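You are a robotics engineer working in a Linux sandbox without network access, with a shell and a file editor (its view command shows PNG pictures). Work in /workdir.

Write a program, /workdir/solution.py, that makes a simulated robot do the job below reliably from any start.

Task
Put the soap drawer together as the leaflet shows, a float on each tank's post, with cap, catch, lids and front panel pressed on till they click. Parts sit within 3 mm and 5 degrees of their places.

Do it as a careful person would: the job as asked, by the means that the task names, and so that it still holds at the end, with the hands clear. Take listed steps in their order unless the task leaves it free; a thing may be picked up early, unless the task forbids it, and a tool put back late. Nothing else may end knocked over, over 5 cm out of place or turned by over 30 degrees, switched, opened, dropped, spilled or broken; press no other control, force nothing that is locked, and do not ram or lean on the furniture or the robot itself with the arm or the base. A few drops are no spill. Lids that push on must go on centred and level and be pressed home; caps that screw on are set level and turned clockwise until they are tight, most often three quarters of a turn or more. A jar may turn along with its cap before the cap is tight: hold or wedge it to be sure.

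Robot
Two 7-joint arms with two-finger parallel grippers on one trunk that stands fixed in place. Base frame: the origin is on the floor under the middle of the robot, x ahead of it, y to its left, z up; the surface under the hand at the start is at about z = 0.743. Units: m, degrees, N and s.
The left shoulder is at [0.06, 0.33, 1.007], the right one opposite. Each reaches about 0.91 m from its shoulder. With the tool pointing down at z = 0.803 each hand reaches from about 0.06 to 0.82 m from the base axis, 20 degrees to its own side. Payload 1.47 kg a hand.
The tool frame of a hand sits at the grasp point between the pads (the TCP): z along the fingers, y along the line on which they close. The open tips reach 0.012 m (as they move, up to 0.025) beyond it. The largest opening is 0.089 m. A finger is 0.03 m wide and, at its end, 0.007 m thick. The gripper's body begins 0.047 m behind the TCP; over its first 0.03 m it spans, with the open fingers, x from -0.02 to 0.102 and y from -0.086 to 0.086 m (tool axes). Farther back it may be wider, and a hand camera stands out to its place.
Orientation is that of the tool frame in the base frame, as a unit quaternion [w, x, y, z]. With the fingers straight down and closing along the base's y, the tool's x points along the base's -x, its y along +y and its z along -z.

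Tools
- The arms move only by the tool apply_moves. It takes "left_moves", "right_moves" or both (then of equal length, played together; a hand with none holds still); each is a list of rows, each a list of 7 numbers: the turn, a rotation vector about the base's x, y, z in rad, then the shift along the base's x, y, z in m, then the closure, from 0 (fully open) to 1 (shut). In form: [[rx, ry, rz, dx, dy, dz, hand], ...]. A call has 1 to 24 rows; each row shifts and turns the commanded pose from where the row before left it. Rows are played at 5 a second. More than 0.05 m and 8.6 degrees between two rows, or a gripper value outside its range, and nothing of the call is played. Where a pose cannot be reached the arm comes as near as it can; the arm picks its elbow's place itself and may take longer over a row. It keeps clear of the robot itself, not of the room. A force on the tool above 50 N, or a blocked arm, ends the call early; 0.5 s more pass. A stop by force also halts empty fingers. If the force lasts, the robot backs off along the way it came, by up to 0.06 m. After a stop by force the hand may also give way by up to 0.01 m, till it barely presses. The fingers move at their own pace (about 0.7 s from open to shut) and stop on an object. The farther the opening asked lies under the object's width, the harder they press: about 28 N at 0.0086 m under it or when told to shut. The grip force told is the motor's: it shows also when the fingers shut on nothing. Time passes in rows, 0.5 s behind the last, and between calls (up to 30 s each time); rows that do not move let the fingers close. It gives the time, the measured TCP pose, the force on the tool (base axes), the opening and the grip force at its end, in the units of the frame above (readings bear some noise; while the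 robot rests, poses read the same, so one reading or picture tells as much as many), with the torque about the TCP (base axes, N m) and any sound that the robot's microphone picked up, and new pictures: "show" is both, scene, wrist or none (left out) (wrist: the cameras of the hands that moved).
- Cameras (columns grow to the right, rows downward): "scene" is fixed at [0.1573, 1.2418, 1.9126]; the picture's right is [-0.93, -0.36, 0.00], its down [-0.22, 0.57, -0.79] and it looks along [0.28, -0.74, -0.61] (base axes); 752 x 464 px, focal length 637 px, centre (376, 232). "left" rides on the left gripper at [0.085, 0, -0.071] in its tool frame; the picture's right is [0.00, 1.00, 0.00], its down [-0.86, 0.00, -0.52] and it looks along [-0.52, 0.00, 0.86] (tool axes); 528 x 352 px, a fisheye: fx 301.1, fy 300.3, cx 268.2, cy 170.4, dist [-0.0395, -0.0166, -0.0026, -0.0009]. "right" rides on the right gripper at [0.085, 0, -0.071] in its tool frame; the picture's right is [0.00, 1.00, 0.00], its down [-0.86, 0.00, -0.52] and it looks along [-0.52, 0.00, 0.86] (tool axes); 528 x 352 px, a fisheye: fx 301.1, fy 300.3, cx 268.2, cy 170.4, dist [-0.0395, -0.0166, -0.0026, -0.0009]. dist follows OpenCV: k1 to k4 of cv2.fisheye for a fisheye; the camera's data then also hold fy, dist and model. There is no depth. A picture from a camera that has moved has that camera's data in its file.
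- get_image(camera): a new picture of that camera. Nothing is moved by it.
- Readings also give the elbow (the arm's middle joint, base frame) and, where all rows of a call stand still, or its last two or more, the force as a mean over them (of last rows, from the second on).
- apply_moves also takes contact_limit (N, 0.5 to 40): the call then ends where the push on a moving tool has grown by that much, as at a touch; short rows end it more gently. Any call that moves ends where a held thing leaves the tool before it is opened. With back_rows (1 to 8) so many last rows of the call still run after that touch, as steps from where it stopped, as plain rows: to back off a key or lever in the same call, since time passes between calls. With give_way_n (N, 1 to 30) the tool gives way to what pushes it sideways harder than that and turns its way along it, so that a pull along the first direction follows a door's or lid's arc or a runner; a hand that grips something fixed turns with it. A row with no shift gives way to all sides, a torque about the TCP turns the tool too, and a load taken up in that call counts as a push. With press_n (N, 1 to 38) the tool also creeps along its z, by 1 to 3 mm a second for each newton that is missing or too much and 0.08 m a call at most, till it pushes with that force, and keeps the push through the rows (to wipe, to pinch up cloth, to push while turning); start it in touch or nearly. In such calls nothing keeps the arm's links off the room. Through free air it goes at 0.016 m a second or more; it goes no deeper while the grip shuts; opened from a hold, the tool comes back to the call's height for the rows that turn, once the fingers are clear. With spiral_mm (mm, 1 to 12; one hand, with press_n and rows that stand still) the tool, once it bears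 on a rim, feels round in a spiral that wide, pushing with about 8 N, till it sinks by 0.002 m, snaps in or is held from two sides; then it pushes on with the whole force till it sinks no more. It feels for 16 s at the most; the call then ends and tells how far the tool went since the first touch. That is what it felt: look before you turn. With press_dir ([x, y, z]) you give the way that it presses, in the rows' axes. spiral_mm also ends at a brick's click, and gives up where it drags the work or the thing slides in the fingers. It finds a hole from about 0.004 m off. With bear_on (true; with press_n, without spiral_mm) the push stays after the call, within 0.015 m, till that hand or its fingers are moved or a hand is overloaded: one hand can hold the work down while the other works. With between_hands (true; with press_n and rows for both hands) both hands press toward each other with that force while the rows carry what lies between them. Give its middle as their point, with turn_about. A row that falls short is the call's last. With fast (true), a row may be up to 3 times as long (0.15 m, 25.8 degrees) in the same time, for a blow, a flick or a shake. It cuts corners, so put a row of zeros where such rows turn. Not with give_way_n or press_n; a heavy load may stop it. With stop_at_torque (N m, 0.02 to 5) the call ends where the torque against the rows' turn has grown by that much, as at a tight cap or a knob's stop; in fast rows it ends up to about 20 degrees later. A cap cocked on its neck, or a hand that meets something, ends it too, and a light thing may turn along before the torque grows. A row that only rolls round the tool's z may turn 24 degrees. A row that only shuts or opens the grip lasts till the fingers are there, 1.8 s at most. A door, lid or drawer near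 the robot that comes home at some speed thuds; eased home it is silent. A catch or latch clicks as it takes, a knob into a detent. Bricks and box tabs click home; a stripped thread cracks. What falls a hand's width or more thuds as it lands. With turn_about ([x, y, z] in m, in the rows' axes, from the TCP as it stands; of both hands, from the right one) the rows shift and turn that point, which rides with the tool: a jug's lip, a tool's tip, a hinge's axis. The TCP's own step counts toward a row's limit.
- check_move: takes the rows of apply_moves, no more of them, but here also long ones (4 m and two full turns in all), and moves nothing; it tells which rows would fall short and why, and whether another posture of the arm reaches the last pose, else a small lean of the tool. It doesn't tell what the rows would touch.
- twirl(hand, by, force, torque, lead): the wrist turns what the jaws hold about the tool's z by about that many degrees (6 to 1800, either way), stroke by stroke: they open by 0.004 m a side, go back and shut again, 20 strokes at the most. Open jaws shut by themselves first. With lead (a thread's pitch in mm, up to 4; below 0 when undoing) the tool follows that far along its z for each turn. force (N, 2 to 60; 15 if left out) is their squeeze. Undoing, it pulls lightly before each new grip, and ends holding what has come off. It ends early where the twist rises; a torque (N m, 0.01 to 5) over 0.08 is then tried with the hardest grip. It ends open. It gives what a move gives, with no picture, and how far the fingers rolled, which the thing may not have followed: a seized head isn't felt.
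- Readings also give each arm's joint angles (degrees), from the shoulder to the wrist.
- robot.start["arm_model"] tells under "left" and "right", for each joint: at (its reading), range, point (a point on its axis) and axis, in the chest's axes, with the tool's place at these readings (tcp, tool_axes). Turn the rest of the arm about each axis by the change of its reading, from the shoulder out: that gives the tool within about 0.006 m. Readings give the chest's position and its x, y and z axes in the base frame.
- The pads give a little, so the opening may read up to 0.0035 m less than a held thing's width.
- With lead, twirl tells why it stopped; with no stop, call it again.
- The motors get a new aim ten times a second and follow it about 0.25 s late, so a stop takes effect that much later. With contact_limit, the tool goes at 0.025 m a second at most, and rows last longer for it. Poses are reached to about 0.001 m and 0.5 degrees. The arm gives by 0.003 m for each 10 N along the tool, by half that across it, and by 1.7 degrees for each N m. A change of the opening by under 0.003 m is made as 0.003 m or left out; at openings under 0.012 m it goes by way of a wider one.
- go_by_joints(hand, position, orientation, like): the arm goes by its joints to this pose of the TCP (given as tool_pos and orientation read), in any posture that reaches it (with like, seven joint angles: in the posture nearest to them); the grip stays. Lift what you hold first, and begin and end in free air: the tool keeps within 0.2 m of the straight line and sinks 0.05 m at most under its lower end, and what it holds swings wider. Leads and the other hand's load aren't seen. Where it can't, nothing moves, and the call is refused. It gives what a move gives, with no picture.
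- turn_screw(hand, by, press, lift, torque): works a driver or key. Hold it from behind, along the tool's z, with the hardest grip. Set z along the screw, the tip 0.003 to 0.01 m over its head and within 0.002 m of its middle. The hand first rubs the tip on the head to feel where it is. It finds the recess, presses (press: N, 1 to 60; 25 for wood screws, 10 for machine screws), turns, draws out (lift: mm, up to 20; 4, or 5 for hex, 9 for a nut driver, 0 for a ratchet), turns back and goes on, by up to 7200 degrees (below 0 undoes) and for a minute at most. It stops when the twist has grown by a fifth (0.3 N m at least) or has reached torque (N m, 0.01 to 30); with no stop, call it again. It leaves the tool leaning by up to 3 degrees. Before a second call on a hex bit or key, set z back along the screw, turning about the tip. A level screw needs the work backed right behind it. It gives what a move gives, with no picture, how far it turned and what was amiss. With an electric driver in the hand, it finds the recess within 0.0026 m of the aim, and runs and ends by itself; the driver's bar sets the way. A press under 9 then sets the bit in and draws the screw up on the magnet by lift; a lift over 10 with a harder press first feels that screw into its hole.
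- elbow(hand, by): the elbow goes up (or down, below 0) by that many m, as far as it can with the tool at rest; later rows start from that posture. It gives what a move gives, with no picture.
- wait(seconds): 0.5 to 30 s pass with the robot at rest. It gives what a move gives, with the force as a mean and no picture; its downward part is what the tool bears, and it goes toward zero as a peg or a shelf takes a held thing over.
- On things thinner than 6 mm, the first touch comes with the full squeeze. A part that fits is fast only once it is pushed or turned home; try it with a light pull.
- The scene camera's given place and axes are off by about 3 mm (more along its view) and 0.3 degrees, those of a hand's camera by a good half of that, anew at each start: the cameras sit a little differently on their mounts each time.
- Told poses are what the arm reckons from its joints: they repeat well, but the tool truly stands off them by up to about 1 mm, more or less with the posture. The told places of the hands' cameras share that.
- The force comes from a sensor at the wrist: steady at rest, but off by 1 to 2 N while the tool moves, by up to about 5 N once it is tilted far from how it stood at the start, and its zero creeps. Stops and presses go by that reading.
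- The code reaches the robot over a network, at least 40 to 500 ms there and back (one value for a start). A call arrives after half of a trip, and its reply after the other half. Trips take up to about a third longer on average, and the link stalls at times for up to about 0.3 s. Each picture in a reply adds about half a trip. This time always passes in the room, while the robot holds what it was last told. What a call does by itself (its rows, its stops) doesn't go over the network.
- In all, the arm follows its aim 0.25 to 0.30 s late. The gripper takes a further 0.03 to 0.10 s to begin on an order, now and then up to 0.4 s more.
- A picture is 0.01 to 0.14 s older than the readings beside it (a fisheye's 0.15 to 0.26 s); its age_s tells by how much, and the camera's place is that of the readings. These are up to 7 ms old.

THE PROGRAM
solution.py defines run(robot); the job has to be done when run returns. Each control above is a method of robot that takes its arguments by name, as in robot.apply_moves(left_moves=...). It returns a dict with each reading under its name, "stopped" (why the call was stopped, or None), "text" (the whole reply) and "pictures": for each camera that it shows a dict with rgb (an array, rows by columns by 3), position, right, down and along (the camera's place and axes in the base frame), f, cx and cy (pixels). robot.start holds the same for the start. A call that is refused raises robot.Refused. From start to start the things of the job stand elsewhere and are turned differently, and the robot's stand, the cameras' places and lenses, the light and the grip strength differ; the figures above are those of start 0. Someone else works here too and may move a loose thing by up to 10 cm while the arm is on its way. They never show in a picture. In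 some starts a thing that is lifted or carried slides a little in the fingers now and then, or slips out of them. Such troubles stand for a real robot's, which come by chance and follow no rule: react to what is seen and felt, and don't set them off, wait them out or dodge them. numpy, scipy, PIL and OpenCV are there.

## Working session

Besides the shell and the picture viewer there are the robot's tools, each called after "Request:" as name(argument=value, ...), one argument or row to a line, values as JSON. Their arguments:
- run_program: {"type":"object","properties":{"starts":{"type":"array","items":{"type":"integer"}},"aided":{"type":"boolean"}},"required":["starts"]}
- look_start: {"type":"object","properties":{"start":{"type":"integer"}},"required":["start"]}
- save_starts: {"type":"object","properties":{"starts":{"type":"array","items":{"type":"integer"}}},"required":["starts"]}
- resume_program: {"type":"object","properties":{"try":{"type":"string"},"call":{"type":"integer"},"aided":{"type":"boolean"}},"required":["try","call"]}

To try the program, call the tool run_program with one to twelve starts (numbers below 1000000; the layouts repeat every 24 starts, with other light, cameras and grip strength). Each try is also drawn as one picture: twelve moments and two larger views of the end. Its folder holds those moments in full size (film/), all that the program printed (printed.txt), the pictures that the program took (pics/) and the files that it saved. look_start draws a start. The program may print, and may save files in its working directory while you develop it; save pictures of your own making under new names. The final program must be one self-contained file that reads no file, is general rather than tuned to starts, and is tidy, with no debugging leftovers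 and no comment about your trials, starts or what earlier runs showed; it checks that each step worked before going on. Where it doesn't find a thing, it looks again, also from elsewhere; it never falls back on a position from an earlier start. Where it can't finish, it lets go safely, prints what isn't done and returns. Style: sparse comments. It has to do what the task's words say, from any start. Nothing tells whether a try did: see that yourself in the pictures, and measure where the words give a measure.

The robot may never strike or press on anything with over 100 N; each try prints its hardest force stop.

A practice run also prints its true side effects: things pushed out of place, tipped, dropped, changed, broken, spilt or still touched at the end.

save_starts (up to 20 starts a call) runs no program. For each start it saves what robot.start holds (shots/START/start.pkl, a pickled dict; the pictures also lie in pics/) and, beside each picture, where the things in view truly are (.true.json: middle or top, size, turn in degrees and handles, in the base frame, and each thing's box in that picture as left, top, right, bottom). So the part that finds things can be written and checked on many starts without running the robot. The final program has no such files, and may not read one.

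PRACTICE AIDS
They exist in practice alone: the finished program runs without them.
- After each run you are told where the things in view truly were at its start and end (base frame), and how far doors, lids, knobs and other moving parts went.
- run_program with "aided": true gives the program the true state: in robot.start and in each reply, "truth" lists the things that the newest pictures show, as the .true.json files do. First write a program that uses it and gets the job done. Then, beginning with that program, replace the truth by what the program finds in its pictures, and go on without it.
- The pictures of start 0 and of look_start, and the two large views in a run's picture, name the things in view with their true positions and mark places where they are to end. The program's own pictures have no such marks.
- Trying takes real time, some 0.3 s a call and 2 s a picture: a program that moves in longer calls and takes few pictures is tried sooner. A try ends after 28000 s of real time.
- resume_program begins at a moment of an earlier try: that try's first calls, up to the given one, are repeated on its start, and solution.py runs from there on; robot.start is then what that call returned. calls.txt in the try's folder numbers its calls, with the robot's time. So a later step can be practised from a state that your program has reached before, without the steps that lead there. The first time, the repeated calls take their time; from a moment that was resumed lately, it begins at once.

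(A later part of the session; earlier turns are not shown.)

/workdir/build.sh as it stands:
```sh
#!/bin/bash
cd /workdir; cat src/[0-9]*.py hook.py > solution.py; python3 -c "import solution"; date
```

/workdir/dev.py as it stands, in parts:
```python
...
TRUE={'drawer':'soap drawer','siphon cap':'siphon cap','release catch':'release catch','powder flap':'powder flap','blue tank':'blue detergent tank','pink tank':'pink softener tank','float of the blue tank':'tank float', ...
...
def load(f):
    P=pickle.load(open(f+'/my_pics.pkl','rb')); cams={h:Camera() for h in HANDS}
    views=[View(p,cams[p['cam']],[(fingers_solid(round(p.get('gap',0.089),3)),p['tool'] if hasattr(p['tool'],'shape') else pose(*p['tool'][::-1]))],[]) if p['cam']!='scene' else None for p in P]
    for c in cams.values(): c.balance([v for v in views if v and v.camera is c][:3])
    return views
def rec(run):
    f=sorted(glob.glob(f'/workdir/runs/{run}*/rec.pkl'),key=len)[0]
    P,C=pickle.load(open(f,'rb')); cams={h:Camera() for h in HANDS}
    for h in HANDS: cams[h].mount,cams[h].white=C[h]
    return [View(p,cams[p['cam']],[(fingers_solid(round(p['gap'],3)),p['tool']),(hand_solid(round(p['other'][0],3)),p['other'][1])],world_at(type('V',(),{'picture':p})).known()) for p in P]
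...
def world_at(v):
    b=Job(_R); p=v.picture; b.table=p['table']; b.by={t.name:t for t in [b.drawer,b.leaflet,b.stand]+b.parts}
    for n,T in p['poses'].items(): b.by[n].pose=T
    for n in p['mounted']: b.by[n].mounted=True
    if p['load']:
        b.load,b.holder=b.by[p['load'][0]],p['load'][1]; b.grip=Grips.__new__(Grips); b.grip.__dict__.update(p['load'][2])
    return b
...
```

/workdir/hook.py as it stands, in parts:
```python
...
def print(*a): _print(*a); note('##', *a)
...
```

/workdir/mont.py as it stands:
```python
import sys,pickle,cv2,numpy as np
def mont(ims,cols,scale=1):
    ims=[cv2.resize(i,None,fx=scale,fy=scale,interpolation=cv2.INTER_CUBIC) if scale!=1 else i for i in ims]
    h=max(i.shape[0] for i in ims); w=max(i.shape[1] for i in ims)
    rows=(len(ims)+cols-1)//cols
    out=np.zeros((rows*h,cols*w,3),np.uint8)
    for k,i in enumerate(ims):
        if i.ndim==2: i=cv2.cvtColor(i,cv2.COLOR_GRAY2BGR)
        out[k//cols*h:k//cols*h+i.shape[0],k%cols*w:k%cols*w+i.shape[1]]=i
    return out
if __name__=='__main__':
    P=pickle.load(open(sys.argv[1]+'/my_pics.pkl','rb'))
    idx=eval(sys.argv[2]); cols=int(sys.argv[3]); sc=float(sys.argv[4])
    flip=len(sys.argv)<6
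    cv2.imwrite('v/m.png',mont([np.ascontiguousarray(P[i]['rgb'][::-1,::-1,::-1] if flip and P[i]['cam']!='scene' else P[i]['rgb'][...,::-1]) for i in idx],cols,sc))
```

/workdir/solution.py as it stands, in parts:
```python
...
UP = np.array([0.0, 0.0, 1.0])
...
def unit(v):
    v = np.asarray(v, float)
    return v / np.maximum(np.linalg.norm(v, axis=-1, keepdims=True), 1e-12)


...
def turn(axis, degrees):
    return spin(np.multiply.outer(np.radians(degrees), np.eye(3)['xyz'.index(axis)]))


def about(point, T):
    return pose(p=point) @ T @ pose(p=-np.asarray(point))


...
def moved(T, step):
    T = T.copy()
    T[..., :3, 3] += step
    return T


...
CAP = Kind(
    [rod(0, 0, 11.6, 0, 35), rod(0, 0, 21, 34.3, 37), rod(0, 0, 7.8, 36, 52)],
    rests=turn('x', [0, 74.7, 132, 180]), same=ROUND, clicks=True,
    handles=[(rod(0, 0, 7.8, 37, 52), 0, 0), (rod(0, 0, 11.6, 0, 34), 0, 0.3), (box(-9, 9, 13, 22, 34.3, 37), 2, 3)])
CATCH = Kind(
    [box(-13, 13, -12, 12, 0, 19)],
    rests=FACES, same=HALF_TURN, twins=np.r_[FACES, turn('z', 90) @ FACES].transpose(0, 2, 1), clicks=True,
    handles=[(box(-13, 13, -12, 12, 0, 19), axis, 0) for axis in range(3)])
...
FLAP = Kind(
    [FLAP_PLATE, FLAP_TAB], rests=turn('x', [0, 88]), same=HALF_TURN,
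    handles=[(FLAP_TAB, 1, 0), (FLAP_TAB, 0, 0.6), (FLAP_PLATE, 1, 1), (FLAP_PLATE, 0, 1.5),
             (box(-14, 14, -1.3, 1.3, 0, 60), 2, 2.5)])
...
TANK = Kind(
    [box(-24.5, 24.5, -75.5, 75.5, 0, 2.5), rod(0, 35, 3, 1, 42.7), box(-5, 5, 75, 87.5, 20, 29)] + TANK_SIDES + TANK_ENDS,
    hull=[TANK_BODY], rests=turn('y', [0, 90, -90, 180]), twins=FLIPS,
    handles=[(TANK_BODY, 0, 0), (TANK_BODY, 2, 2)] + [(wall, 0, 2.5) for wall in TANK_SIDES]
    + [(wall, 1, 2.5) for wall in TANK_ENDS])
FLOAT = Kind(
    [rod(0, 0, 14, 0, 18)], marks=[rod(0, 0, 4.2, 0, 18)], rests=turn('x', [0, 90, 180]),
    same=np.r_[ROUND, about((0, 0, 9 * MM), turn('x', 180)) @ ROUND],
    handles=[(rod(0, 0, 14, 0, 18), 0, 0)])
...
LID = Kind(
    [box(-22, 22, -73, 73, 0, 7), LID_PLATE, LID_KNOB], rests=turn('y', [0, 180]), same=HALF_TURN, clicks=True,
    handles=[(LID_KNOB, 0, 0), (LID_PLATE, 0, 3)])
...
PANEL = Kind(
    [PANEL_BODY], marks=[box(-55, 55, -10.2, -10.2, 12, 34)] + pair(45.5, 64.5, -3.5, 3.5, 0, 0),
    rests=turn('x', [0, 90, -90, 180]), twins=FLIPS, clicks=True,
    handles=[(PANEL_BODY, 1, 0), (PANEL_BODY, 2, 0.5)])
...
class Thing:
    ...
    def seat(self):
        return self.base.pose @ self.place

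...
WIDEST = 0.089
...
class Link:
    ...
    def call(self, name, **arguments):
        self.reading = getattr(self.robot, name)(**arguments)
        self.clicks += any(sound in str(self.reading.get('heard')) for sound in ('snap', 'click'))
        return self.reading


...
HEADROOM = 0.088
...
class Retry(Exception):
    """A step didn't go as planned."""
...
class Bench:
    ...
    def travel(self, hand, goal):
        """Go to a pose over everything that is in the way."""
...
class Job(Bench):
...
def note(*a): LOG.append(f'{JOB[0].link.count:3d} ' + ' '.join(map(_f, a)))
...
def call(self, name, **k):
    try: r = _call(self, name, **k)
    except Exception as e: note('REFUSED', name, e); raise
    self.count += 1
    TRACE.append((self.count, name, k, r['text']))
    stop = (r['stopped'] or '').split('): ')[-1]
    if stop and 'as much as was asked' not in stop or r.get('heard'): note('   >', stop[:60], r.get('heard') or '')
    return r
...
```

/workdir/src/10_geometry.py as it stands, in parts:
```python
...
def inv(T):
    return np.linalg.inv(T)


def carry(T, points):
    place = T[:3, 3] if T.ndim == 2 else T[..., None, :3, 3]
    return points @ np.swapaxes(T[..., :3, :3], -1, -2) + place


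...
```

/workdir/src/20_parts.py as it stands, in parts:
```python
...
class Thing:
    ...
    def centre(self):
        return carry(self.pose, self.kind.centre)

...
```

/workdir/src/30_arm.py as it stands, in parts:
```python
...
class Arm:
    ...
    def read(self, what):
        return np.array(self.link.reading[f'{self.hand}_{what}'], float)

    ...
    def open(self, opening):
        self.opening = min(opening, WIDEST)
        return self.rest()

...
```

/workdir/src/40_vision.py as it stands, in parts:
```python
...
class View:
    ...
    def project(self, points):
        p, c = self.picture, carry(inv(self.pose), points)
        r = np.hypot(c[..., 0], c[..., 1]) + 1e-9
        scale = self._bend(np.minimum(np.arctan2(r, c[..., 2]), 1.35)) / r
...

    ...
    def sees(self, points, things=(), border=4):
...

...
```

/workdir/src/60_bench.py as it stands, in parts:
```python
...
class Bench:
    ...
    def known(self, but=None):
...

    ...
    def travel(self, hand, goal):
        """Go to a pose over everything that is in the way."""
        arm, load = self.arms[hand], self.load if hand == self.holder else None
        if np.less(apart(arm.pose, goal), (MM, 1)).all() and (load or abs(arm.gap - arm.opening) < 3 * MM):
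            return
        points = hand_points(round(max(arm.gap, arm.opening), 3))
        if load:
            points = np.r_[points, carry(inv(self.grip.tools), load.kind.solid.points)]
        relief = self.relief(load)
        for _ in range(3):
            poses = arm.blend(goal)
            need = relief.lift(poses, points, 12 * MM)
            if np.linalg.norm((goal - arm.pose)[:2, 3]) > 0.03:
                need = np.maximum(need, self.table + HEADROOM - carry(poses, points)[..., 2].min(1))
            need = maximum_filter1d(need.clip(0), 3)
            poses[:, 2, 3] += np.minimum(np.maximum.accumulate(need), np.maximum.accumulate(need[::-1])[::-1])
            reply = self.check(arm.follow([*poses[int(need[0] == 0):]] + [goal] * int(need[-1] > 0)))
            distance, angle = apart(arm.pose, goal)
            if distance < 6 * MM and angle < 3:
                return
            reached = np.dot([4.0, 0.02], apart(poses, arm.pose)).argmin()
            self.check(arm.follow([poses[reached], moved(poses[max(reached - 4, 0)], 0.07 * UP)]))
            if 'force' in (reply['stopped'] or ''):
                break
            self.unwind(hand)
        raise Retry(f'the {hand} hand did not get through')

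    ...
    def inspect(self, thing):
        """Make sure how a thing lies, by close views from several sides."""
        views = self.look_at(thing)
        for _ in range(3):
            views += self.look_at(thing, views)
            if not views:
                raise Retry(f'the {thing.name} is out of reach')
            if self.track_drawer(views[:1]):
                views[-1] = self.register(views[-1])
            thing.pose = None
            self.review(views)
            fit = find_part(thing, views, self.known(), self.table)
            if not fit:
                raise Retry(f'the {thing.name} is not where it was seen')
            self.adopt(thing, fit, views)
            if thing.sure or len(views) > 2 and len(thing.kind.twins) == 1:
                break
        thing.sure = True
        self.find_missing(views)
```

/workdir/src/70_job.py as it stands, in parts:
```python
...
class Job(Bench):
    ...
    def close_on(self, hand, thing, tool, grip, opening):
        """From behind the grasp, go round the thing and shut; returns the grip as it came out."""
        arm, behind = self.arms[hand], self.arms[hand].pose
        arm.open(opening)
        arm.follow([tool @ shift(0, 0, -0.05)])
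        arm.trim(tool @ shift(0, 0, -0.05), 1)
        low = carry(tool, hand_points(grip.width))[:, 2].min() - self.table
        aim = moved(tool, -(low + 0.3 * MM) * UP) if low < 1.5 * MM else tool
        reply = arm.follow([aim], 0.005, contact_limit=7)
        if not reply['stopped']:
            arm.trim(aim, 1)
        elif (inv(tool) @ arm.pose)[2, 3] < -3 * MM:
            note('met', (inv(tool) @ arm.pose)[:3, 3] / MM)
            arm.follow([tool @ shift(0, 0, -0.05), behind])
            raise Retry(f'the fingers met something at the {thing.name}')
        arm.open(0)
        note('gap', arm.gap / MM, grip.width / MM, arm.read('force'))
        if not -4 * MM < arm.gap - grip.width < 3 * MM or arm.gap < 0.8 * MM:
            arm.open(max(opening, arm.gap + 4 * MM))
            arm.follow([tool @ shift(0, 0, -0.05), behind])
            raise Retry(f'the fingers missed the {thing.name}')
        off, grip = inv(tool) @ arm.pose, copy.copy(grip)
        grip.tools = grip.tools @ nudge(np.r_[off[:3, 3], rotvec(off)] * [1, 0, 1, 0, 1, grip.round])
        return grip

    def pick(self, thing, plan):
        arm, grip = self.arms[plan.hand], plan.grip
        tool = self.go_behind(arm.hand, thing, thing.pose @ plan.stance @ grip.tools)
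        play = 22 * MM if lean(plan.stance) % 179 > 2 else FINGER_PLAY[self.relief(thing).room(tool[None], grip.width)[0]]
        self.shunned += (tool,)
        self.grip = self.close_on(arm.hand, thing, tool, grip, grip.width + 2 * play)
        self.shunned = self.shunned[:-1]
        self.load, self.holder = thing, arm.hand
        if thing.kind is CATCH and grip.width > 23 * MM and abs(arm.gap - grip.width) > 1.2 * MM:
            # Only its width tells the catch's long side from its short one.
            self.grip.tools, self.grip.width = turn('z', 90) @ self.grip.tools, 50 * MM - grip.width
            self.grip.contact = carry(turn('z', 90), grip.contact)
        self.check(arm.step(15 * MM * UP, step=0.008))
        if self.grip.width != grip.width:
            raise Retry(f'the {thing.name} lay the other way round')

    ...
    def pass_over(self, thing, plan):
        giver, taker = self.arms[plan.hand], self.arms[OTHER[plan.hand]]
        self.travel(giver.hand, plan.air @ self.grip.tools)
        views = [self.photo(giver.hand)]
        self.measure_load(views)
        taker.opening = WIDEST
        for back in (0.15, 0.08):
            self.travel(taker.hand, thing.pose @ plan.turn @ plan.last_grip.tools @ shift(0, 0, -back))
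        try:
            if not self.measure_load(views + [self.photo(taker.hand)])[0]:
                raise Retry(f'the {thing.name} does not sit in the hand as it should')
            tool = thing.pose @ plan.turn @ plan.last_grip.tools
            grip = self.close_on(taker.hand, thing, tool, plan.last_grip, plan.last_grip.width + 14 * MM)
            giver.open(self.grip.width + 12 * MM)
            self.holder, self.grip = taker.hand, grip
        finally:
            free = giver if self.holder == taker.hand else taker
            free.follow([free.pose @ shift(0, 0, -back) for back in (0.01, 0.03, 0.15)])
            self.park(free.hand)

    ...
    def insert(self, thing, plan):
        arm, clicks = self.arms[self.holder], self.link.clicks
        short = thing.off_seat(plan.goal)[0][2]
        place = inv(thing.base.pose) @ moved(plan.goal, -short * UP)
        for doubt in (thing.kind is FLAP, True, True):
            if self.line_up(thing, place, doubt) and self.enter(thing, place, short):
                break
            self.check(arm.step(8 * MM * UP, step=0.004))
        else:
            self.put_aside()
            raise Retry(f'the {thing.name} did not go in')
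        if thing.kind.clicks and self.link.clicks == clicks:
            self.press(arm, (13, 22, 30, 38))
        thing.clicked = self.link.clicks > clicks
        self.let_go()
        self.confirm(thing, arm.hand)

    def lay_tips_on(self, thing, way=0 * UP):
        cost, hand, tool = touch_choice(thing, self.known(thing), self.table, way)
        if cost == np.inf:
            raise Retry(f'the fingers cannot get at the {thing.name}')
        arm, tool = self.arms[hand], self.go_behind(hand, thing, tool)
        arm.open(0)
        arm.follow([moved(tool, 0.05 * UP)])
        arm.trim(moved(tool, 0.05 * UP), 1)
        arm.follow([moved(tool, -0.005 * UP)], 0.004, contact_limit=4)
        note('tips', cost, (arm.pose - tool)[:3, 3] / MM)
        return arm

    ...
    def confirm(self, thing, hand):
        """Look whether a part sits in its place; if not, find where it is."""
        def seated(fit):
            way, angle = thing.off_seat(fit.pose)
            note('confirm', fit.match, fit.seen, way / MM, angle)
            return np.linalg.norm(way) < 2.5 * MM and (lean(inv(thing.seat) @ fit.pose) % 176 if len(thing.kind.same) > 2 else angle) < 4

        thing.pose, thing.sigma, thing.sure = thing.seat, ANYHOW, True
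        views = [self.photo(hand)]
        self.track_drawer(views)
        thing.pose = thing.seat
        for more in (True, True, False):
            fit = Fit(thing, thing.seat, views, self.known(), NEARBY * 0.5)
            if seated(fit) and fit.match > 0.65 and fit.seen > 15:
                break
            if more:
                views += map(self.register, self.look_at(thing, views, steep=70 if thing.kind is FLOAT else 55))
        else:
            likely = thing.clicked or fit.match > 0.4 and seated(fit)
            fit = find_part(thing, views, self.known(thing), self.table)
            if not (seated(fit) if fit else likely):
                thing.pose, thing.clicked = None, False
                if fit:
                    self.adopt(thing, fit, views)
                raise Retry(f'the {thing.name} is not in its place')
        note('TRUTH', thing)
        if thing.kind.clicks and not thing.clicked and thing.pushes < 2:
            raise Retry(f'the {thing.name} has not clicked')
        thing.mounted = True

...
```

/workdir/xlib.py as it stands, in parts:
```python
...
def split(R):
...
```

View /workdir/runs/011_start8/film.png

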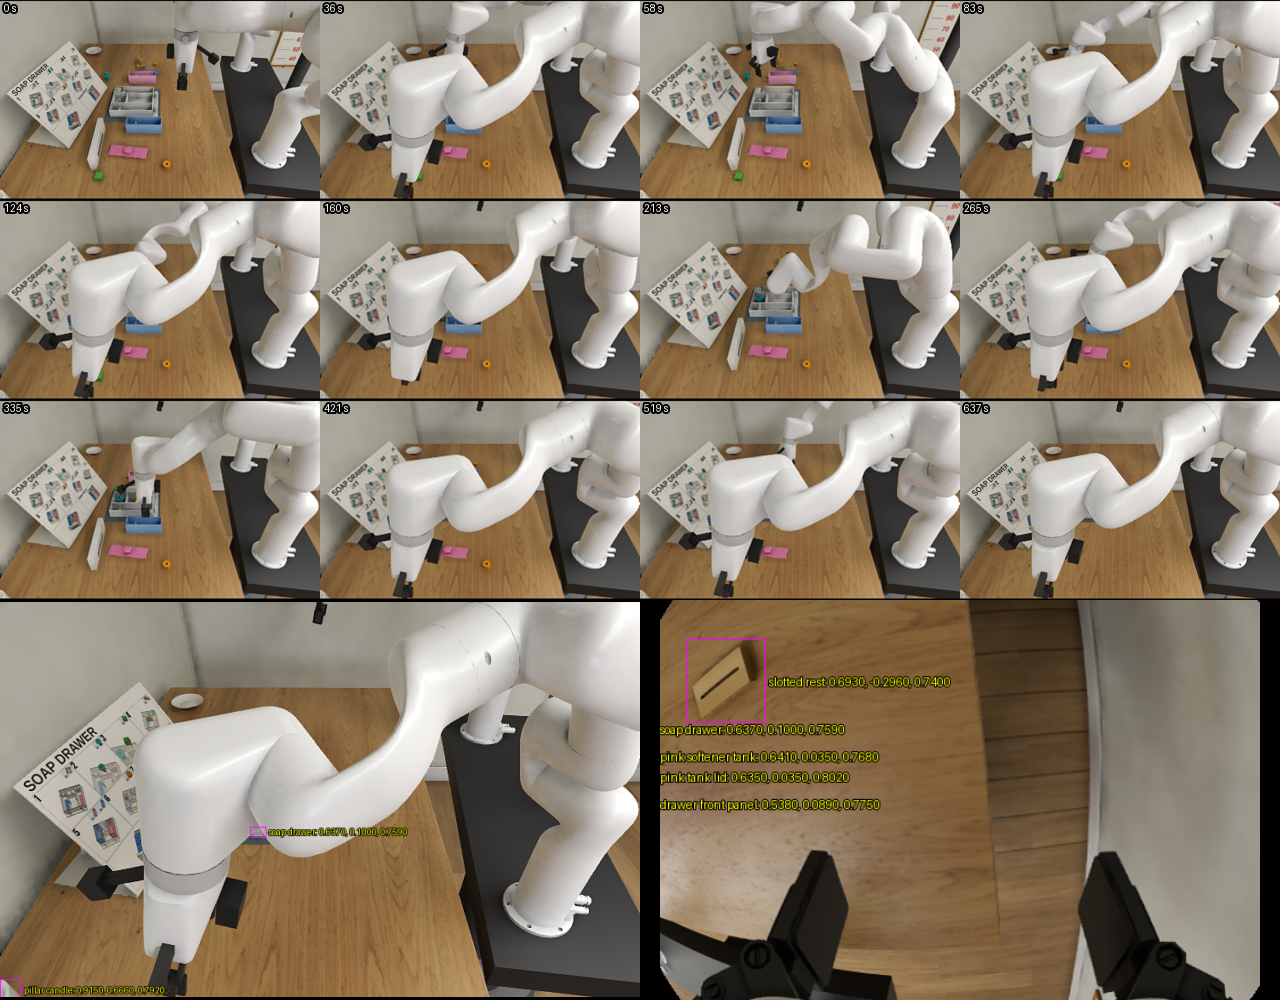

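```bash
cd /workdir && python3 - <<'E'
from dev import *
ims=[]
def crop(v,t,r,sc):
    uv=v.project(t.centre); im=cv2.getRectSubPix(np.ascontiguousarray(v.picture['rgb'][...,::-1]),(r,r),tuple(map(float,uv))); return cv2.resize(im,(sc,sc),interpolation=cv2.INTER_CUBIC)
rows=[]
for name,r in (('release catch',80),('pink lid',240),('blue lid',240)):
    c=[]
    for run in ('011_start8','011_start13','011_start18','011_start22'):
        best=[]
        for v in rec(run):
            b=world_at(v); t=b.by[name]
            if t.pose is None: continue
            P=carry(t.pose,t.kind.hull.points)
            best.append((np.linalg.norm(v.eye-t.centre)+0.5*(1-v.sees(P[P[:,2]>t.centre[2]-0.004],b.known(t)).mean()),len(best),v,t))
        _,_,v,t=min(best); c.append(crop(v,t,r,360))
    rows.append(np.hstack(c))
cv2.imwrite('v/a.png',np.vstack(rows))
E
ls v | head -50
```

```text
a.png
fit14.pkl
lay.png
m.png
m2.png
o1.txt
o2.txt
sc0.png
sc1.png
sc2.png
sc3.png
truth.txt
```

View /workdir/v/a.png

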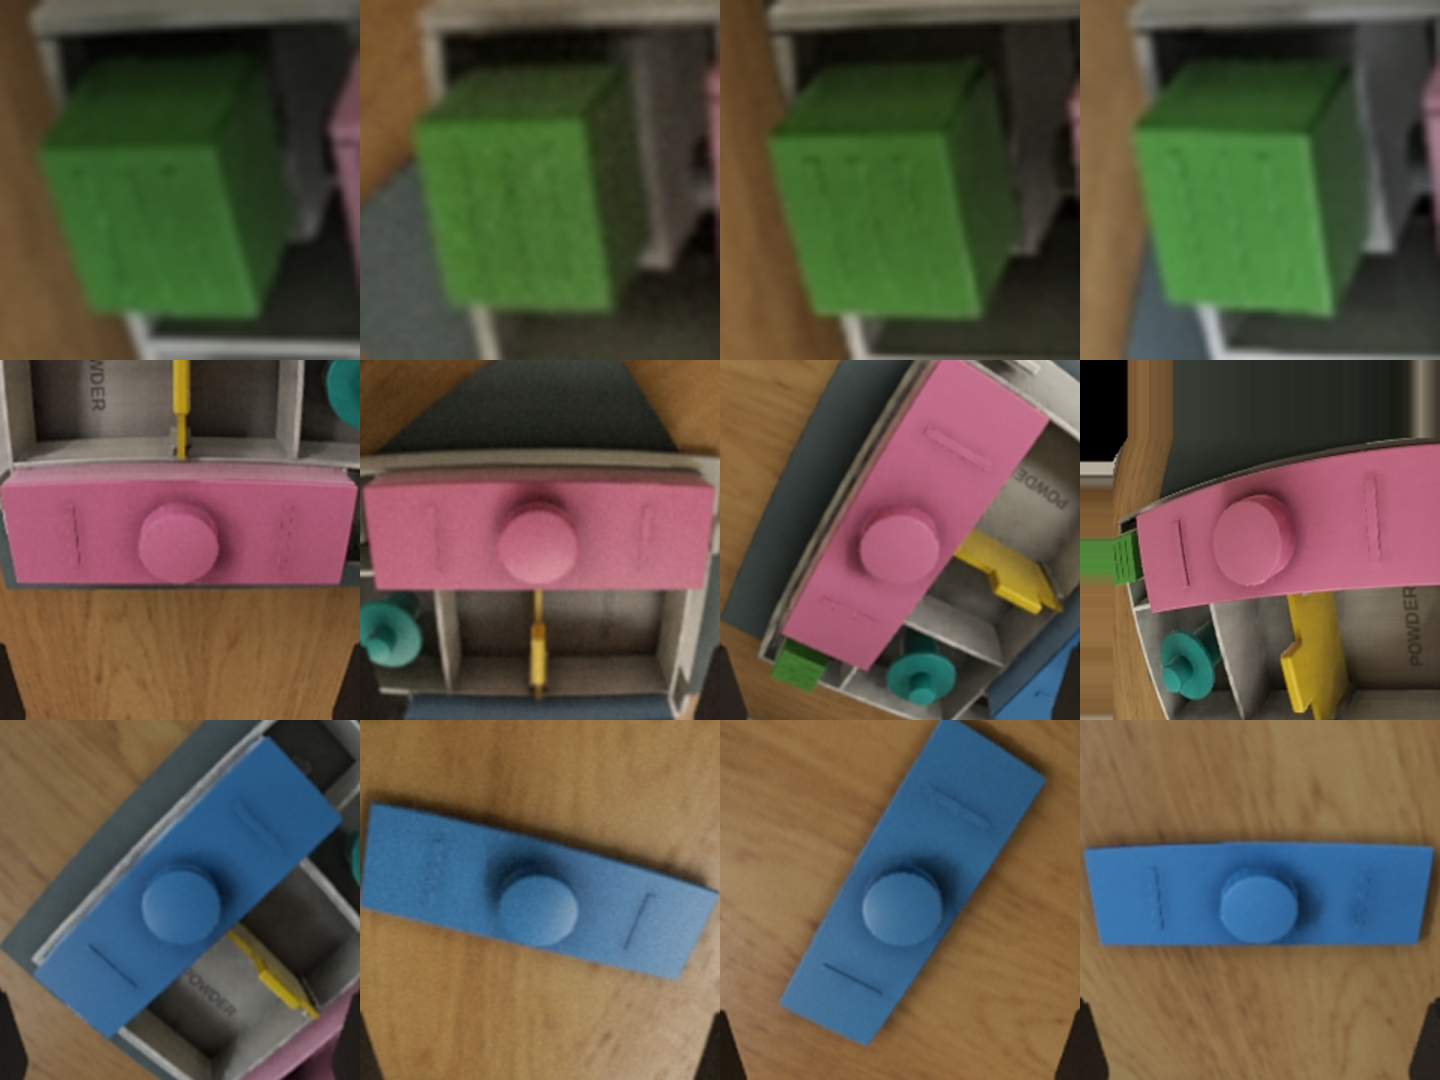

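```bash
cd /workdir && cat > slips.py <<'E'
from dev import *
import re
for d in sorted(glob.glob(f'runs/{sys.argv[1]}_start*')):
    try: log=open(d+'/log.txt').read(); P,_=pickle.load(open(d+'/rec.pkl','rb'))
    except Exception: continue
    for c,name in re.findall(r'(\d+) ## Trying again: the (.*) slipped',log):
        c=int(c); before=[p for p in P if p['call']<=c][-1]; c0=before['poses'][name][:3,3]; D=before['poses']['drawer']
        cand=[u for p in P if c<p['call']<c+16 for u in p['truth'] or [] if u['name']==TRUE[name]]
        if not cand: print(d[5:],name,'unseen'); continue
        u=min(cand,key=lambda u:np.linalg.norm(c0-u['centre']))
        print(d[5:],c,name,'moved',round(np.linalg.norm((c0-u['centre'])[:2])*1000),'in drawer frame',(carry(inv(D),np.array(u['centre']))*1000).round(),'tilt',u['tilt'])
E
python3 slips.py '0[01]*'
```

```text
009_start0 132 blue tank moved 2 in drawer frame [-154.  133.   25.] tilt 0
009_start0 156 blue tank moved 7 in drawer frame [-156.  134.   25.] tilt 0
009_start0 180 blue tank moved 2 in drawer frame [-153.  138.   25.] tilt 0
010_start11 206 float of the pink tank moved 117 in drawer frame [253. -86.  14.] tilt 180
010_start11 344 pink lid moved 121 in drawer frame [-161.   -7.    8.] tilt 0
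010_start9 85 powder flap moved 91 in drawer frame [-235.  423.   -1.] tilt 88
011_start1 194 float of the blue tank moved 5 in drawer frame [-307.   73.    5.] tilt 0
011_start1 311 front panel moved 50 in drawer frame [-210.  138.    8.] tilt 90
011_start15 34 siphon cap moved 134 in drawer frame [135.  89.  14.] tilt 80
011_start19 205 blue lid moved 4 in drawer frame [272. 128.   8.] tilt 0
011_start8 60 release catch moved 298 in drawer frame [-107.   59.    8.] tilt 180
011_start9 118 blue tank moved 74 in drawer frame [  14. -177.   27.] tilt 2
```

```bash
cd /workdir && cp solution.py old/sol_011.py && cat > hook_drop.py <<'E'

print = lambda *a: note('##', *a)
_line_up, _persist, DROPPED = Job.line_up, Job.persist, set()
def line_up(self, thing, place, doubt):
    rng = self.__dict__.setdefault('rng', np.random.default_rng(int(self.link.robot.start['pictures']['left']['rgb'].sum())))
    if thing.name not in DROPPED and thing.kind in DROP_KINDS:
        DROPPED.add(thing.name); arm = self.arms[self.holder]
        hover = moved(thing.base.pose @ place @ self.grip.tools, (self.table + HEADROOM + 0.004 - thing.seat[2, 3]) * UP)
        way = unit((hover - arm.pose)[:3, 3] * [1, 1, 0])
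        begin = about(hover[:3, 3], turn('z', rng.uniform(-12, 12))) @ hover
        self.travel(arm.hand, moved(begin, -way * (0.07 + rng.uniform(0, 0.09))))
        self.link.call('apply_moves', **{arm.hand + '_moves': [[0, 0, 0, *map(float, way * 0.036), c] for c in (1, 1, 1, 0)]})
        self.load = self.holder = thing.pose = None
        arm.open(WIDEST)
        raise Retry(f'DROP {thing.name}')
    return _line_up(self, thing, place, doubt)
def persist(self, step, finished, tries):
    try: done = _persist(self, step, finished, min(tries, 10))
    except Exception: note('CRASH', traceback.format_exc()[-500:]); done = False
    if not done: note('## FAILED')
    if not done and self.load: _persist(self, self.put_aside, lambda: not self.load, 2)
    return True
Job.line_up, Job.persist = line_up, persist
DROP_KINDS = (CAP, CATCH, FLAP, TANK, FLOAT, LID, PANEL)
E
./build.sh; cat hook_drop.py >> solution.py; python3 -c "import mujoco" 2>&1 | tail -1
```

```text
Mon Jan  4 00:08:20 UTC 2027
```

Request:
run_program(
  starts=[27,28,29,31,34,37,39,41],
  aided=true,
)

```text
start 27: the program ran to its end; ended at 4486 s after 1862 calls; force stops 19, the hardest at 64 N; side effects: none; picture: runs/012_start27/film.png
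truly, at the start (base frame, m): soap drawer middle [0.638, 0.035, 0.76], turned -95.0 degrees; blue detergent tank middle [0.591, 0.24, 0.762], turned 89.0 degrees; tank float middle [0.556, 0.39, 0.742], turned 63.0 degrees; pink softener tank middle [0.575, -0.162, 0.762], turned -99.0 degrees; tank float middle [0.518, -0.313, 0.742], turned 74.0 degrees; powder flap middle [0.604, -0.353, 0.767], turned -83.0 degrees; blue tank lid middle [0.669, -0.265, 0.744], turned -96.0 degrees; pink tank lid middle [0.564, 0.321, 0.744], turned -98.0 degrees; siphon cap middle [0.714, -0.165, 0.759], turned 91.0 degrees; release catch middle [0.721, 0.404, 0.743], turned -84.0 degrees; drawer front panel middle [0.771, 0.295, 0.768], turned -101.0 degrees; slotted rest middle [0.602, -0.353, 0.741], turned -83.0 degrees
truly, at the end (base frame, m):

start 28: the program ran to its end; ended at 4286 s after 1725 calls; force stops 0; side effects: sd float1 on the floor; picture: runs/012_start28/film.png
truly, at the start (base frame, m): soap drawer middle [0.609, -0.078, 0.762], turned -92.0 degrees; blue detergent tank middle [0.562, 0.116, 0.764], turned -73.0 degrees; tank float middle [0.622, 0.316, 0.744], turned 82.0 degrees; pink softener tank middle [0.611, -0.261, 0.764], turned -94.0 degrees; tank float middle [0.497, -0.439, 0.744], turned 118.0 degrees; powder flap middle [0.776, -0.427, 0.769], turned -68.0 degrees; blue tank lid middle [0.624, -0.366, 0.746], turned -94.0 degrees; pink tank lid middle [0.598, 0.208, 0.746], turned -85.0 degrees; siphon cap middle [0.739, -0.266, 0.761], turned 88.0 degrees; release catch middle [0.521, 0.341, 0.745], turned 29.0 degrees; drawer front panel middle [0.723, 0.233, 0.77], turned -80.0 degrees
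truly, at the end (base frame, m): soap drawer middle [0.609, -0.078, 0.762], turned -91.0 degrees; blue detergent tank middle [0.608, -0.013, 0.771], turned -91.0 degrees; pink softener tank middle [0.605, -0.143, 0.771], turned 89.0 degrees; powder flap middle [0.583, -0.08, 0.745], turned 161.0 degrees; blue tank lid middle [0.602, -0.013, 0.805], turned 89.0 degrees; pink tank lid middle [0.5, -0.328, 0.746], turned -2.0 degrees; siphon cap middle [0.686, -0.08, 0.768], turned -24.0 degrees; release catch middle [0.703, -0.151, 0.784], turned -92.0 degrees; drawer front panel middle [0.509, -0.076, 0.778], turned -92.0 degrees; slotted rest middle [0.776, -0.427, 0.743], turned -68.0 degrees; pillar candle middle [0.935, 0.478, 0.794], turned -76.0 degrees; trinket dish middle [0.964, -0.601, 0.747], turned -100.0 degrees

start 29: the program ran to its end; ended at 1508 s after 678 calls; force stops 0; side effects: none; picture: runs/012_start29/film.png
truly, at the start (base frame, m): soap drawer middle [0.639, 0.141, 0.761], turned -94.0 degrees; blue detergent tank middle [0.557, 0.325, 0.763], turned -107.0 degrees; tank float middle [0.563, 0.552, 0.743], turned 125.0 degrees; pink softener tank middle [0.581, -0.049, 0.763], turned -94.0 degrees; tank float middle [0.474, -0.249, 0.743], turned 103.0 degrees; powder flap middle [0.667, -0.257, 0.768], turned -103.0 degrees; blue tank lid middle [0.532, -0.123, 0.745], turned -90.0 degrees; pink tank lid middle [0.617, 0.419, 0.745], turned -88.0 degrees; siphon cap middle [0.672, -0.133, 0.752], turned 80.0 degrees; release catch middle [0.665, 0.476, 0.744], turned -97.0 degrees; drawer front panel middle [0.774, 0.416, 0.769], turned -95.0 degrees; slotted rest middle [0.665, -0.256, 0.742], turned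 -103.0 degrees
truly, at the end (base frame, m): soap drawer middle [0.637, 0.148, 0.761], turned -93.0 degrees; blue detergent tank middle [0.637, 0.213, 0.77], turned -93.0 degrees; pink softener tank middle [0.631, 0.083, 0.77], turned -93.0 degrees; blue tank lid middle [0.631, 0.214, 0.804], turned -93.0 degrees; pink tank lid middle [0.608, 0.141, 0.799], turned -101.0 degrees; siphon cap middle [0.714, 0.145, 0.767], turned -44.0 degrees; release catch middle [0.729, 0.074, 0.783], turned -95.0 degrees; drawer front panel middle [0.537, 0.153, 0.777], turned -92.0 degrees; slotted rest middle [0.666, -0.256, 0.742], turned -102.0 degrees; pillar candle middle [0.992, 0.664, 0.793], turned -79.0 degrees

start 31: the program ran to its end; ended at 3650 s after 1270 calls; force stops 0; side effects: none; picture: runs/012_start31/film.png
truly, at the start (base frame, m): soap drawer middle [0.658, -0.009, 0.759], turned 86.0 degrees; blue detergent tank middle [0.651, 0.189, 0.761], turned -84.0 degrees; tank float middle [0.526, 0.37, 0.741], turned -44.0 degrees; pink softener tank middle [0.631, -0.196, 0.761], turned -83.0 degrees; tank float middle [0.634, -0.262, 0.741], turned 103.0 degrees; powder flap middle [0.764, -0.394, 0.766], turned -51.0 degrees; blue tank lid middle [0.749, -0.276, 0.743], turned -82.0 degrees; pink tank lid middle [0.579, 0.269, 0.743], turned -97.0 degrees; siphon cap middle [0.813, -0.198, 0.758], turned 82.0 degrees; release catch middle [0.713, 0.395, 0.742], turned 26.0 degrees; drawer front panel middle [0.775, 0.353, 0.767], turned -87.0 degrees
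truly, at the end (base frame, m): soap drawer middle [0.724, 0.009, 0.759], turned 74.0 degrees; blue detergent tank middle [0.716, -0.142, 0.761], turned -91.0 degrees; tank float middle [0.458, 0.114, 0.741], turned 161.0 degrees; pink softener tank middle [0.798, 0.016, 0.802], turned 161.0 degrees; tank float middle [0.451, -0.062, 0.741], turned 15.0 degrees; powder flap middle [0.767, 0.0, 0.742], turned 168.0 degrees; blue tank lid middle [0.673, -0.231, 0.743], turned -68.0 degrees; pink tank lid middle [0.41, -0.195, 0.743], turned 120.0 degrees; siphon cap middle [0.65, 0.031, 0.765], turned -13.0 degrees; release catch middle [0.652, 0.103, 0.781], turned 75.0 degrees; drawer front panel middle [0.769, 0.018, 0.861], turned 87.0 degrees; slotted rest middle [0.763, -0.395, 0.74], turned -51.0 degrees; pillar candle middle [0.962, 0.595, 0.792], turned -72.0 degrees

start 34: the program ran to its end; ended at 2344 s after 906 calls; force stops 0; side effects: none; picture: runs/012_start34/film.png
truly, at the start (base frame, m): soap drawer middle [0.591, 0.143, 0.775], turned 1.0 degrees; blue detergent tank middle [0.555, 0.311, 0.777], turned -84.0 degrees; tank float middle [0.536, 0.509, 0.757], turned 115.0 degrees; pink softener tank middle [0.511, -0.067, 0.777], turned -117.0 degrees; tank float middle [0.587, -0.273, 0.757], turned 59.0 degrees; powder flap middle [0.723, -0.212, 0.782], turned -82.0 degrees; blue tank lid middle [0.531, -0.194, 0.759], turned -89.0 degrees; pink tank lid middle [0.512, 0.41, 0.759], turned -84.0 degrees; siphon cap middle [0.706, -0.108, 0.774], turned 86.0 degrees; release catch middle [0.65, 0.413, 0.758], turned -112.0 degrees; drawer front panel middle [0.723, 0.374, 0.783], turned -93.0 degrees
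truly, at the end (base frame, m): soap drawer middle [0.591, 0.155, 0.775], turned 3.0 degrees; blue detergent tank middle [0.526, 0.149, 0.784], turned 3.0 degrees; pink softener tank middle [0.755, 0.015, 0.779], turned 10.0 degrees; tank float middle [0.496, -0.05, 0.757], turned -140.0 degrees; powder flap middle [0.592, 0.147, 0.785], turned -177.0 degrees; blue tank lid middle [0.527, 0.143, 0.818], turned 3.0 degrees; pink tank lid middle [0.512, 0.41, 0.759], turned -84.0 degrees; siphon cap middle [0.587, 0.232, 0.781], turned -85.0 degrees; release catch middle [0.655, 0.254, 0.797], turned 3.0 degrees; drawer front panel middle [0.596, 0.055, 0.791], turned 3.0 degrees; pillar candle middle [0.947, 0.646, 0.807], turned -78.0 degrees; slotted rest middle [0.721, -0.213, 0.756], turned -83.0 degrees; trinket dish middle [0.939, -0.434, 0.76], turned -102.0 degrees

start 37: the program ran to its end; ended at 2889 s after 1113 calls; force stops 0; side effects: none; picture: runs/012_start37/film.png
truly, at the start (base frame, m): soap drawer middle [0.647, 0.036, 0.758], turned -32.0 degrees; blue detergent tank middle [0.582, 0.223, 0.76], turned -86.0 degrees; tank float middle [0.489, 0.301, 0.74], turned -95.0 degrees; pink softener tank middle [0.629, -0.166, 0.76], turned -95.0 degrees; tank float middle [0.629, -0.382, 0.74], turned 120.0 degrees; powder flap middle [0.724, -0.369, 0.765], turned -55.0 degrees; blue tank lid middle [0.636, -0.252, 0.742], turned -91.0 degrees; pink tank lid middle [0.6, 0.315, 0.742], turned -76.0 degrees; siphon cap middle [0.789, -0.231, 0.757], turned 128.0 degrees; release catch middle [0.629, 0.383, 0.741], turned -85.0 degrees; drawer front panel middle [0.742, 0.358, 0.766], turned -97.0 degrees; slotted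 rest middle [0.722, -0.37, 0.739], turned -55.0 degrees
truly, at the end (base frame, m): soap drawer middle [0.645, 0.032, 0.758], turned -30.0 degrees; blue detergent tank middle [0.587, 0.061, 0.767], turned -30.0 degrees; tank float middle [0.61, 0.102, 0.751], turned 167.0 degrees; pink softener tank middle [0.7, -0.004, 0.767], turned -30.0 degrees; powder flap middle [0.644, 0.035, 0.74], turned -139.0 degrees; blue tank lid middle [0.512, -0.151, 0.742], turned -9.0 degrees; pink tank lid middle [0.697, -0.009, 0.801], turned 150.0 degrees; siphon cap middle [0.684, 0.098, 0.764], turned -52.0 degrees; release catch middle [0.754, 0.079, 0.78], turned -30.0 degrees; drawer front panel middle [0.595, -0.055, 0.774], turned -30.0 degrees; slotted rest middle [0.723, -0.37, 0.739], turned -55.0 degrees; pillar candle middle [0.948, 0.594, 0.79], turned -75.0 degrees

start 39: the program ran to its end; ended at 1968 s after 818 calls; force stops 0; side effects: none; picture: runs/012_start39/film.png
truly, at the start (base frame, m): soap drawer middle [0.614, 0.058, 0.769], turned -91.0 degrees; blue detergent tank middle [0.581, 0.228, 0.771], turned -93.0 degrees; tank float middle [0.682, 0.435, 0.751], turned 83.0 degrees; pink softener tank middle [0.546, -0.121, 0.771], turned -85.0 degrees; tank float middle [0.449, -0.325, 0.751], turned 69.0 degrees; powder flap middle [0.674, -0.356, 0.776], turned -96.0 degrees; blue tank lid middle [0.579, -0.21, 0.753], turned -94.0 degrees; pink tank lid middle [0.564, 0.336, 0.753], turned -120.0 degrees; siphon cap middle [0.704, -0.213, 0.768], turned 80.0 degrees; release catch middle [0.673, 0.329, 0.752], turned -74.0 degrees; drawer front panel middle [0.772, 0.339, 0.777], turned -112.0 degrees; slotted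 rest middle [0.672, -0.355, 0.75], turned -96.0 degrees
truly, at the end (base frame, m): soap drawer middle [0.611, 0.058, 0.769], turned -91.0 degrees; blue detergent tank middle [0.609, 0.123, 0.778], turned -91.0 degrees; pink softener tank middle [0.606, -0.007, 0.778], turned -91.0 degrees; powder flap middle [0.613, 0.061, 0.752], turned 160.0 degrees; blue tank lid middle [0.603, 0.123, 0.813], turned 88.0 degrees; pink tank lid middle [0.6, -0.007, 0.813], turned 89.0 degrees; siphon cap middle [0.688, 0.056, 0.776], turned 3.0 degrees; release catch middle [0.704, -0.014, 0.792], turned 89.0 degrees; drawer front panel middle [0.511, 0.061, 0.786], turned -91.0 degrees; slotted rest middle [0.672, -0.355, 0.75], turned -96.0 degrees

start 41: the program ran to its end; ended at 2243 s after 1000 calls; force stops 0; side effects: none; picture: runs/012_start41/film.png
truly, at the start (base frame, m): soap drawer middle [0.617, 0.014, 0.764], turned -88.0 degrees; blue detergent tank middle [0.52, 0.222, 0.766], turned -95.0 degrees; tank float middle [0.495, 0.407, 0.746], turned -141.0 degrees; pink softener tank middle [0.495, -0.148, 0.766], turned -85.0 degrees; tank float middle [0.531, -0.326, 0.746], turned 154.0 degrees; powder flap middle [0.748, -0.359, 0.771], turned -102.0 degrees; blue tank lid middle [0.516, -0.248, 0.748], turned -96.0 degrees; pink tank lid middle [0.585, 0.316, 0.748], turned -89.0 degrees; siphon cap middle [0.741, -0.17, 0.763], turned 105.0 degrees; release catch middle [0.662, 0.385, 0.747], turned 131.0 degrees; drawer front panel middle [0.759, 0.312, 0.772], turned -97.0 degrees
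truly, at the end (base frame, m): soap drawer middle [0.615, 0.013, 0.764], turned -88.0 degrees; blue detergent tank middle [0.61, 0.077, 0.773], turned -88.0 degrees; pink softener tank middle [0.647, -0.042, 0.812], turned -69.0 degrees; tank float middle [0.35, -0.009, 0.746], turned 126.0 degrees; powder flap middle [0.606, 0.013, 0.774], turned -88.0 degrees; blue tank lid middle [0.604, 0.077, 0.807], turned 92.0 degrees; pink tank lid middle [0.361, -0.127, 0.748], turned 0.0 degrees; siphon cap middle [0.692, 0.015, 0.77], turned -164.0 degrees; release catch middle [0.712, -0.055, 0.786], turned -88.0 degrees; drawer front panel middle [0.515, 0.01, 0.78], turned -89.0 degrees; slotted rest middle [0.747, -0.358, 0.745], turned -101.0 degrees; pillar candle middle [0.943, 0.572, 0.796], turned -77.0 degrees
```

```bash
cd /workdir && cat > drops.py <<'E'
from dev import *
import re
AB=[('nowhere','N'),('not where it was seen','s'),('not where it was','w'),('shifted','h'),('missed','m'),('met something','M'),('slipped','S'),('did not go in','G'),('not in its place','P'),('not clicked','C'),('cannot get','X'),('get through','T'),('out of reach','R'),('other way','o'),('does not sit','H')]
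for d in sorted(glob.glob(f'runs/{sys.argv[1]}_start*')):
    L=open(d+'/log.txt').read().split('\n'); P,_=pickle.load(open(d+'/rec.pkl','rb')); print(d[5:]); cur=None; rows=[]
    for l in L:
        m=re.match(r' *(\d+) ## Trying again: DROP (.*)\.',l)
        if m:
            c,name=int(m[1]),m[2]; D=[p for p in P if p['call']<=c][-1]['poses']['drawer']; cur=name
            old=[u['centre'] for p in P if p['call']<=c for u in p['truth'] or [] if u['name']==TRUE[name]]
            cand=[u for p in P if c<p['call']<c+40 for u in p['truth'] or [] if u['name']==TRUE[name] and all(np.linalg.norm(np.subtract(u['centre'],o))>0.004 for o in old)]
            rows.append(f" {c} {name[:13]} "+(f"{(carry(inv(D),np.array(cand[0]['centre']))*1000).round().astype(int).tolist()} t{cand[0]['tilt']} " if cand else 'unseen '))
        elif cur:
            if 'PLAN' in l and cur not in l: cur=None
            elif 'PLAN' in l: rows[-1]+='p'
            elif ' drag ' in l: rows[-1]+='d'
            elif 'CRASH' in l: rows[-1]+=' CRASH '+l[-130:]
            elif 'FAILED' in l: rows[-1]+=' FAILED'; cur=None
            elif 'Trying' in l: rows[-1]+=next((b for a,b in AB if a in l),'?')
    ok=[r for r in rows if 'FAILED' not in r and len(r.split()[-1])<=int(sys.argv[2])]
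    print('\n'.join(r for r in rows if r not in ok),f'(+{len(ok)} ok)')
E
python3 drops.py 012 2
```

```text
012_start27
 36 siphon cap [-21, 77, 30] t9 pMphphpwp
 106 release catch [64, 80, 47] t50 dwp
 511 float of the  [65, 27, 94] t179 pGpGpGpGpGpGpGpGpG FAILED
 1134 blue lid unseen dpwRRRRRRR FAILED
 1188 pink lid unseen pGpGpGpGpGpGpGpGpG FAILED
 1795 front panel unseen pwp (+4 ok)
012_start28
 146 powder flap [1, -22, 6] t88 ddddddddd FAILED
 524 float of the  [1068, -56, -730] t90 NNsNNsNspw FAILED
 1067 pink lid [-75, -71, 168] t90 pGpGpGpGpGpGpGpGpG FAILED (+6 ok)
012_start29
 37 siphon cap [-17, 75, 22] t75 php
 335 float of the  [17, 7, 13] t0 pdwddddddddd FAILED
 586 pink lid [9, -28, 62] t43 dXdXdXdXdXdXdXdXdX FAILED (+5 ok)
012_start31
 36 siphon cap [-17, 81, 21] t75 pSp
 200 powder flap [2, -41, 6] t88 ddddddddd FAILED
 381 blue tank [-59, -2, 67] t41 sdXdXdXdXdXdXdXdX FAILED
 443 pink tank [71, 2, 68] t33 dXdXdXdXdXdXdXdXdX FAILED
 829 blue lid [-117, 3, 8] t4 ppPpPdXdXdXdXdXdX FAILED
 1157 front panel [12, -108, 124] t0 pwpwssdXdXdX FAILED (+1 ok)
012_start34
 36 siphon cap [-9, 94, 31] t9 pMphpMphpMpwp
 291 blue tank [-85, 18, 69] t55 pPp
 392 pink tank [81, -22, 67] t50 pwdXdXdXdXdXdXdXdX FAILED
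 441 float of the  [-73, 2, 22] t90 pwssssssss FAILED
 785 blue lid [-70, 20, 73] t0 pdXdXdXdXdXdXdXdXdXdX FAILED (+3 ok)
012_start37
 170 powder flap [-4, -9, 23] t113 ddddddddd FAILED
 411 pink tank [86, -47, 69] t60 ssp
 534 float of the  [-62, 43, 17] t0 dXdXdwdddddd FAILED
 665 float of the  [64, 12, 17] t0 sssdwdwssds FAILED
 827 blue lid [-67, -15, 70] t2 phpmpmpmpmpmpmpSpw FAILED (+5 ok)
012_start39
 168 powder flap [-3, 3, 6] t88 dddddddXdXdX FAILED
 309 blue tank [3, 1, 56] t90 ssp
 473 float of the  [-65, 28, 16] t0 hdw
 539 float of the  [71, 53, 21] t90 dddwsdsdX FAILED
 704 pink lid [16, -15, 52] t0 pwp (+5 ok)
012_start41
 99 release catch [25, 62, 48] t130 pwp
 275 blue tank [-70, -3, 57] t42 pwp
 348 pink tank [59, 34, 74] t73 dXdXdXdXdXdXdXdXdX FAILED
 424 float of the  [-59, 44, 25] t59 pwdddddwsdX FAILED
 926 front panel [10, -150, 13] t95 pwsp (+2 ok)
```

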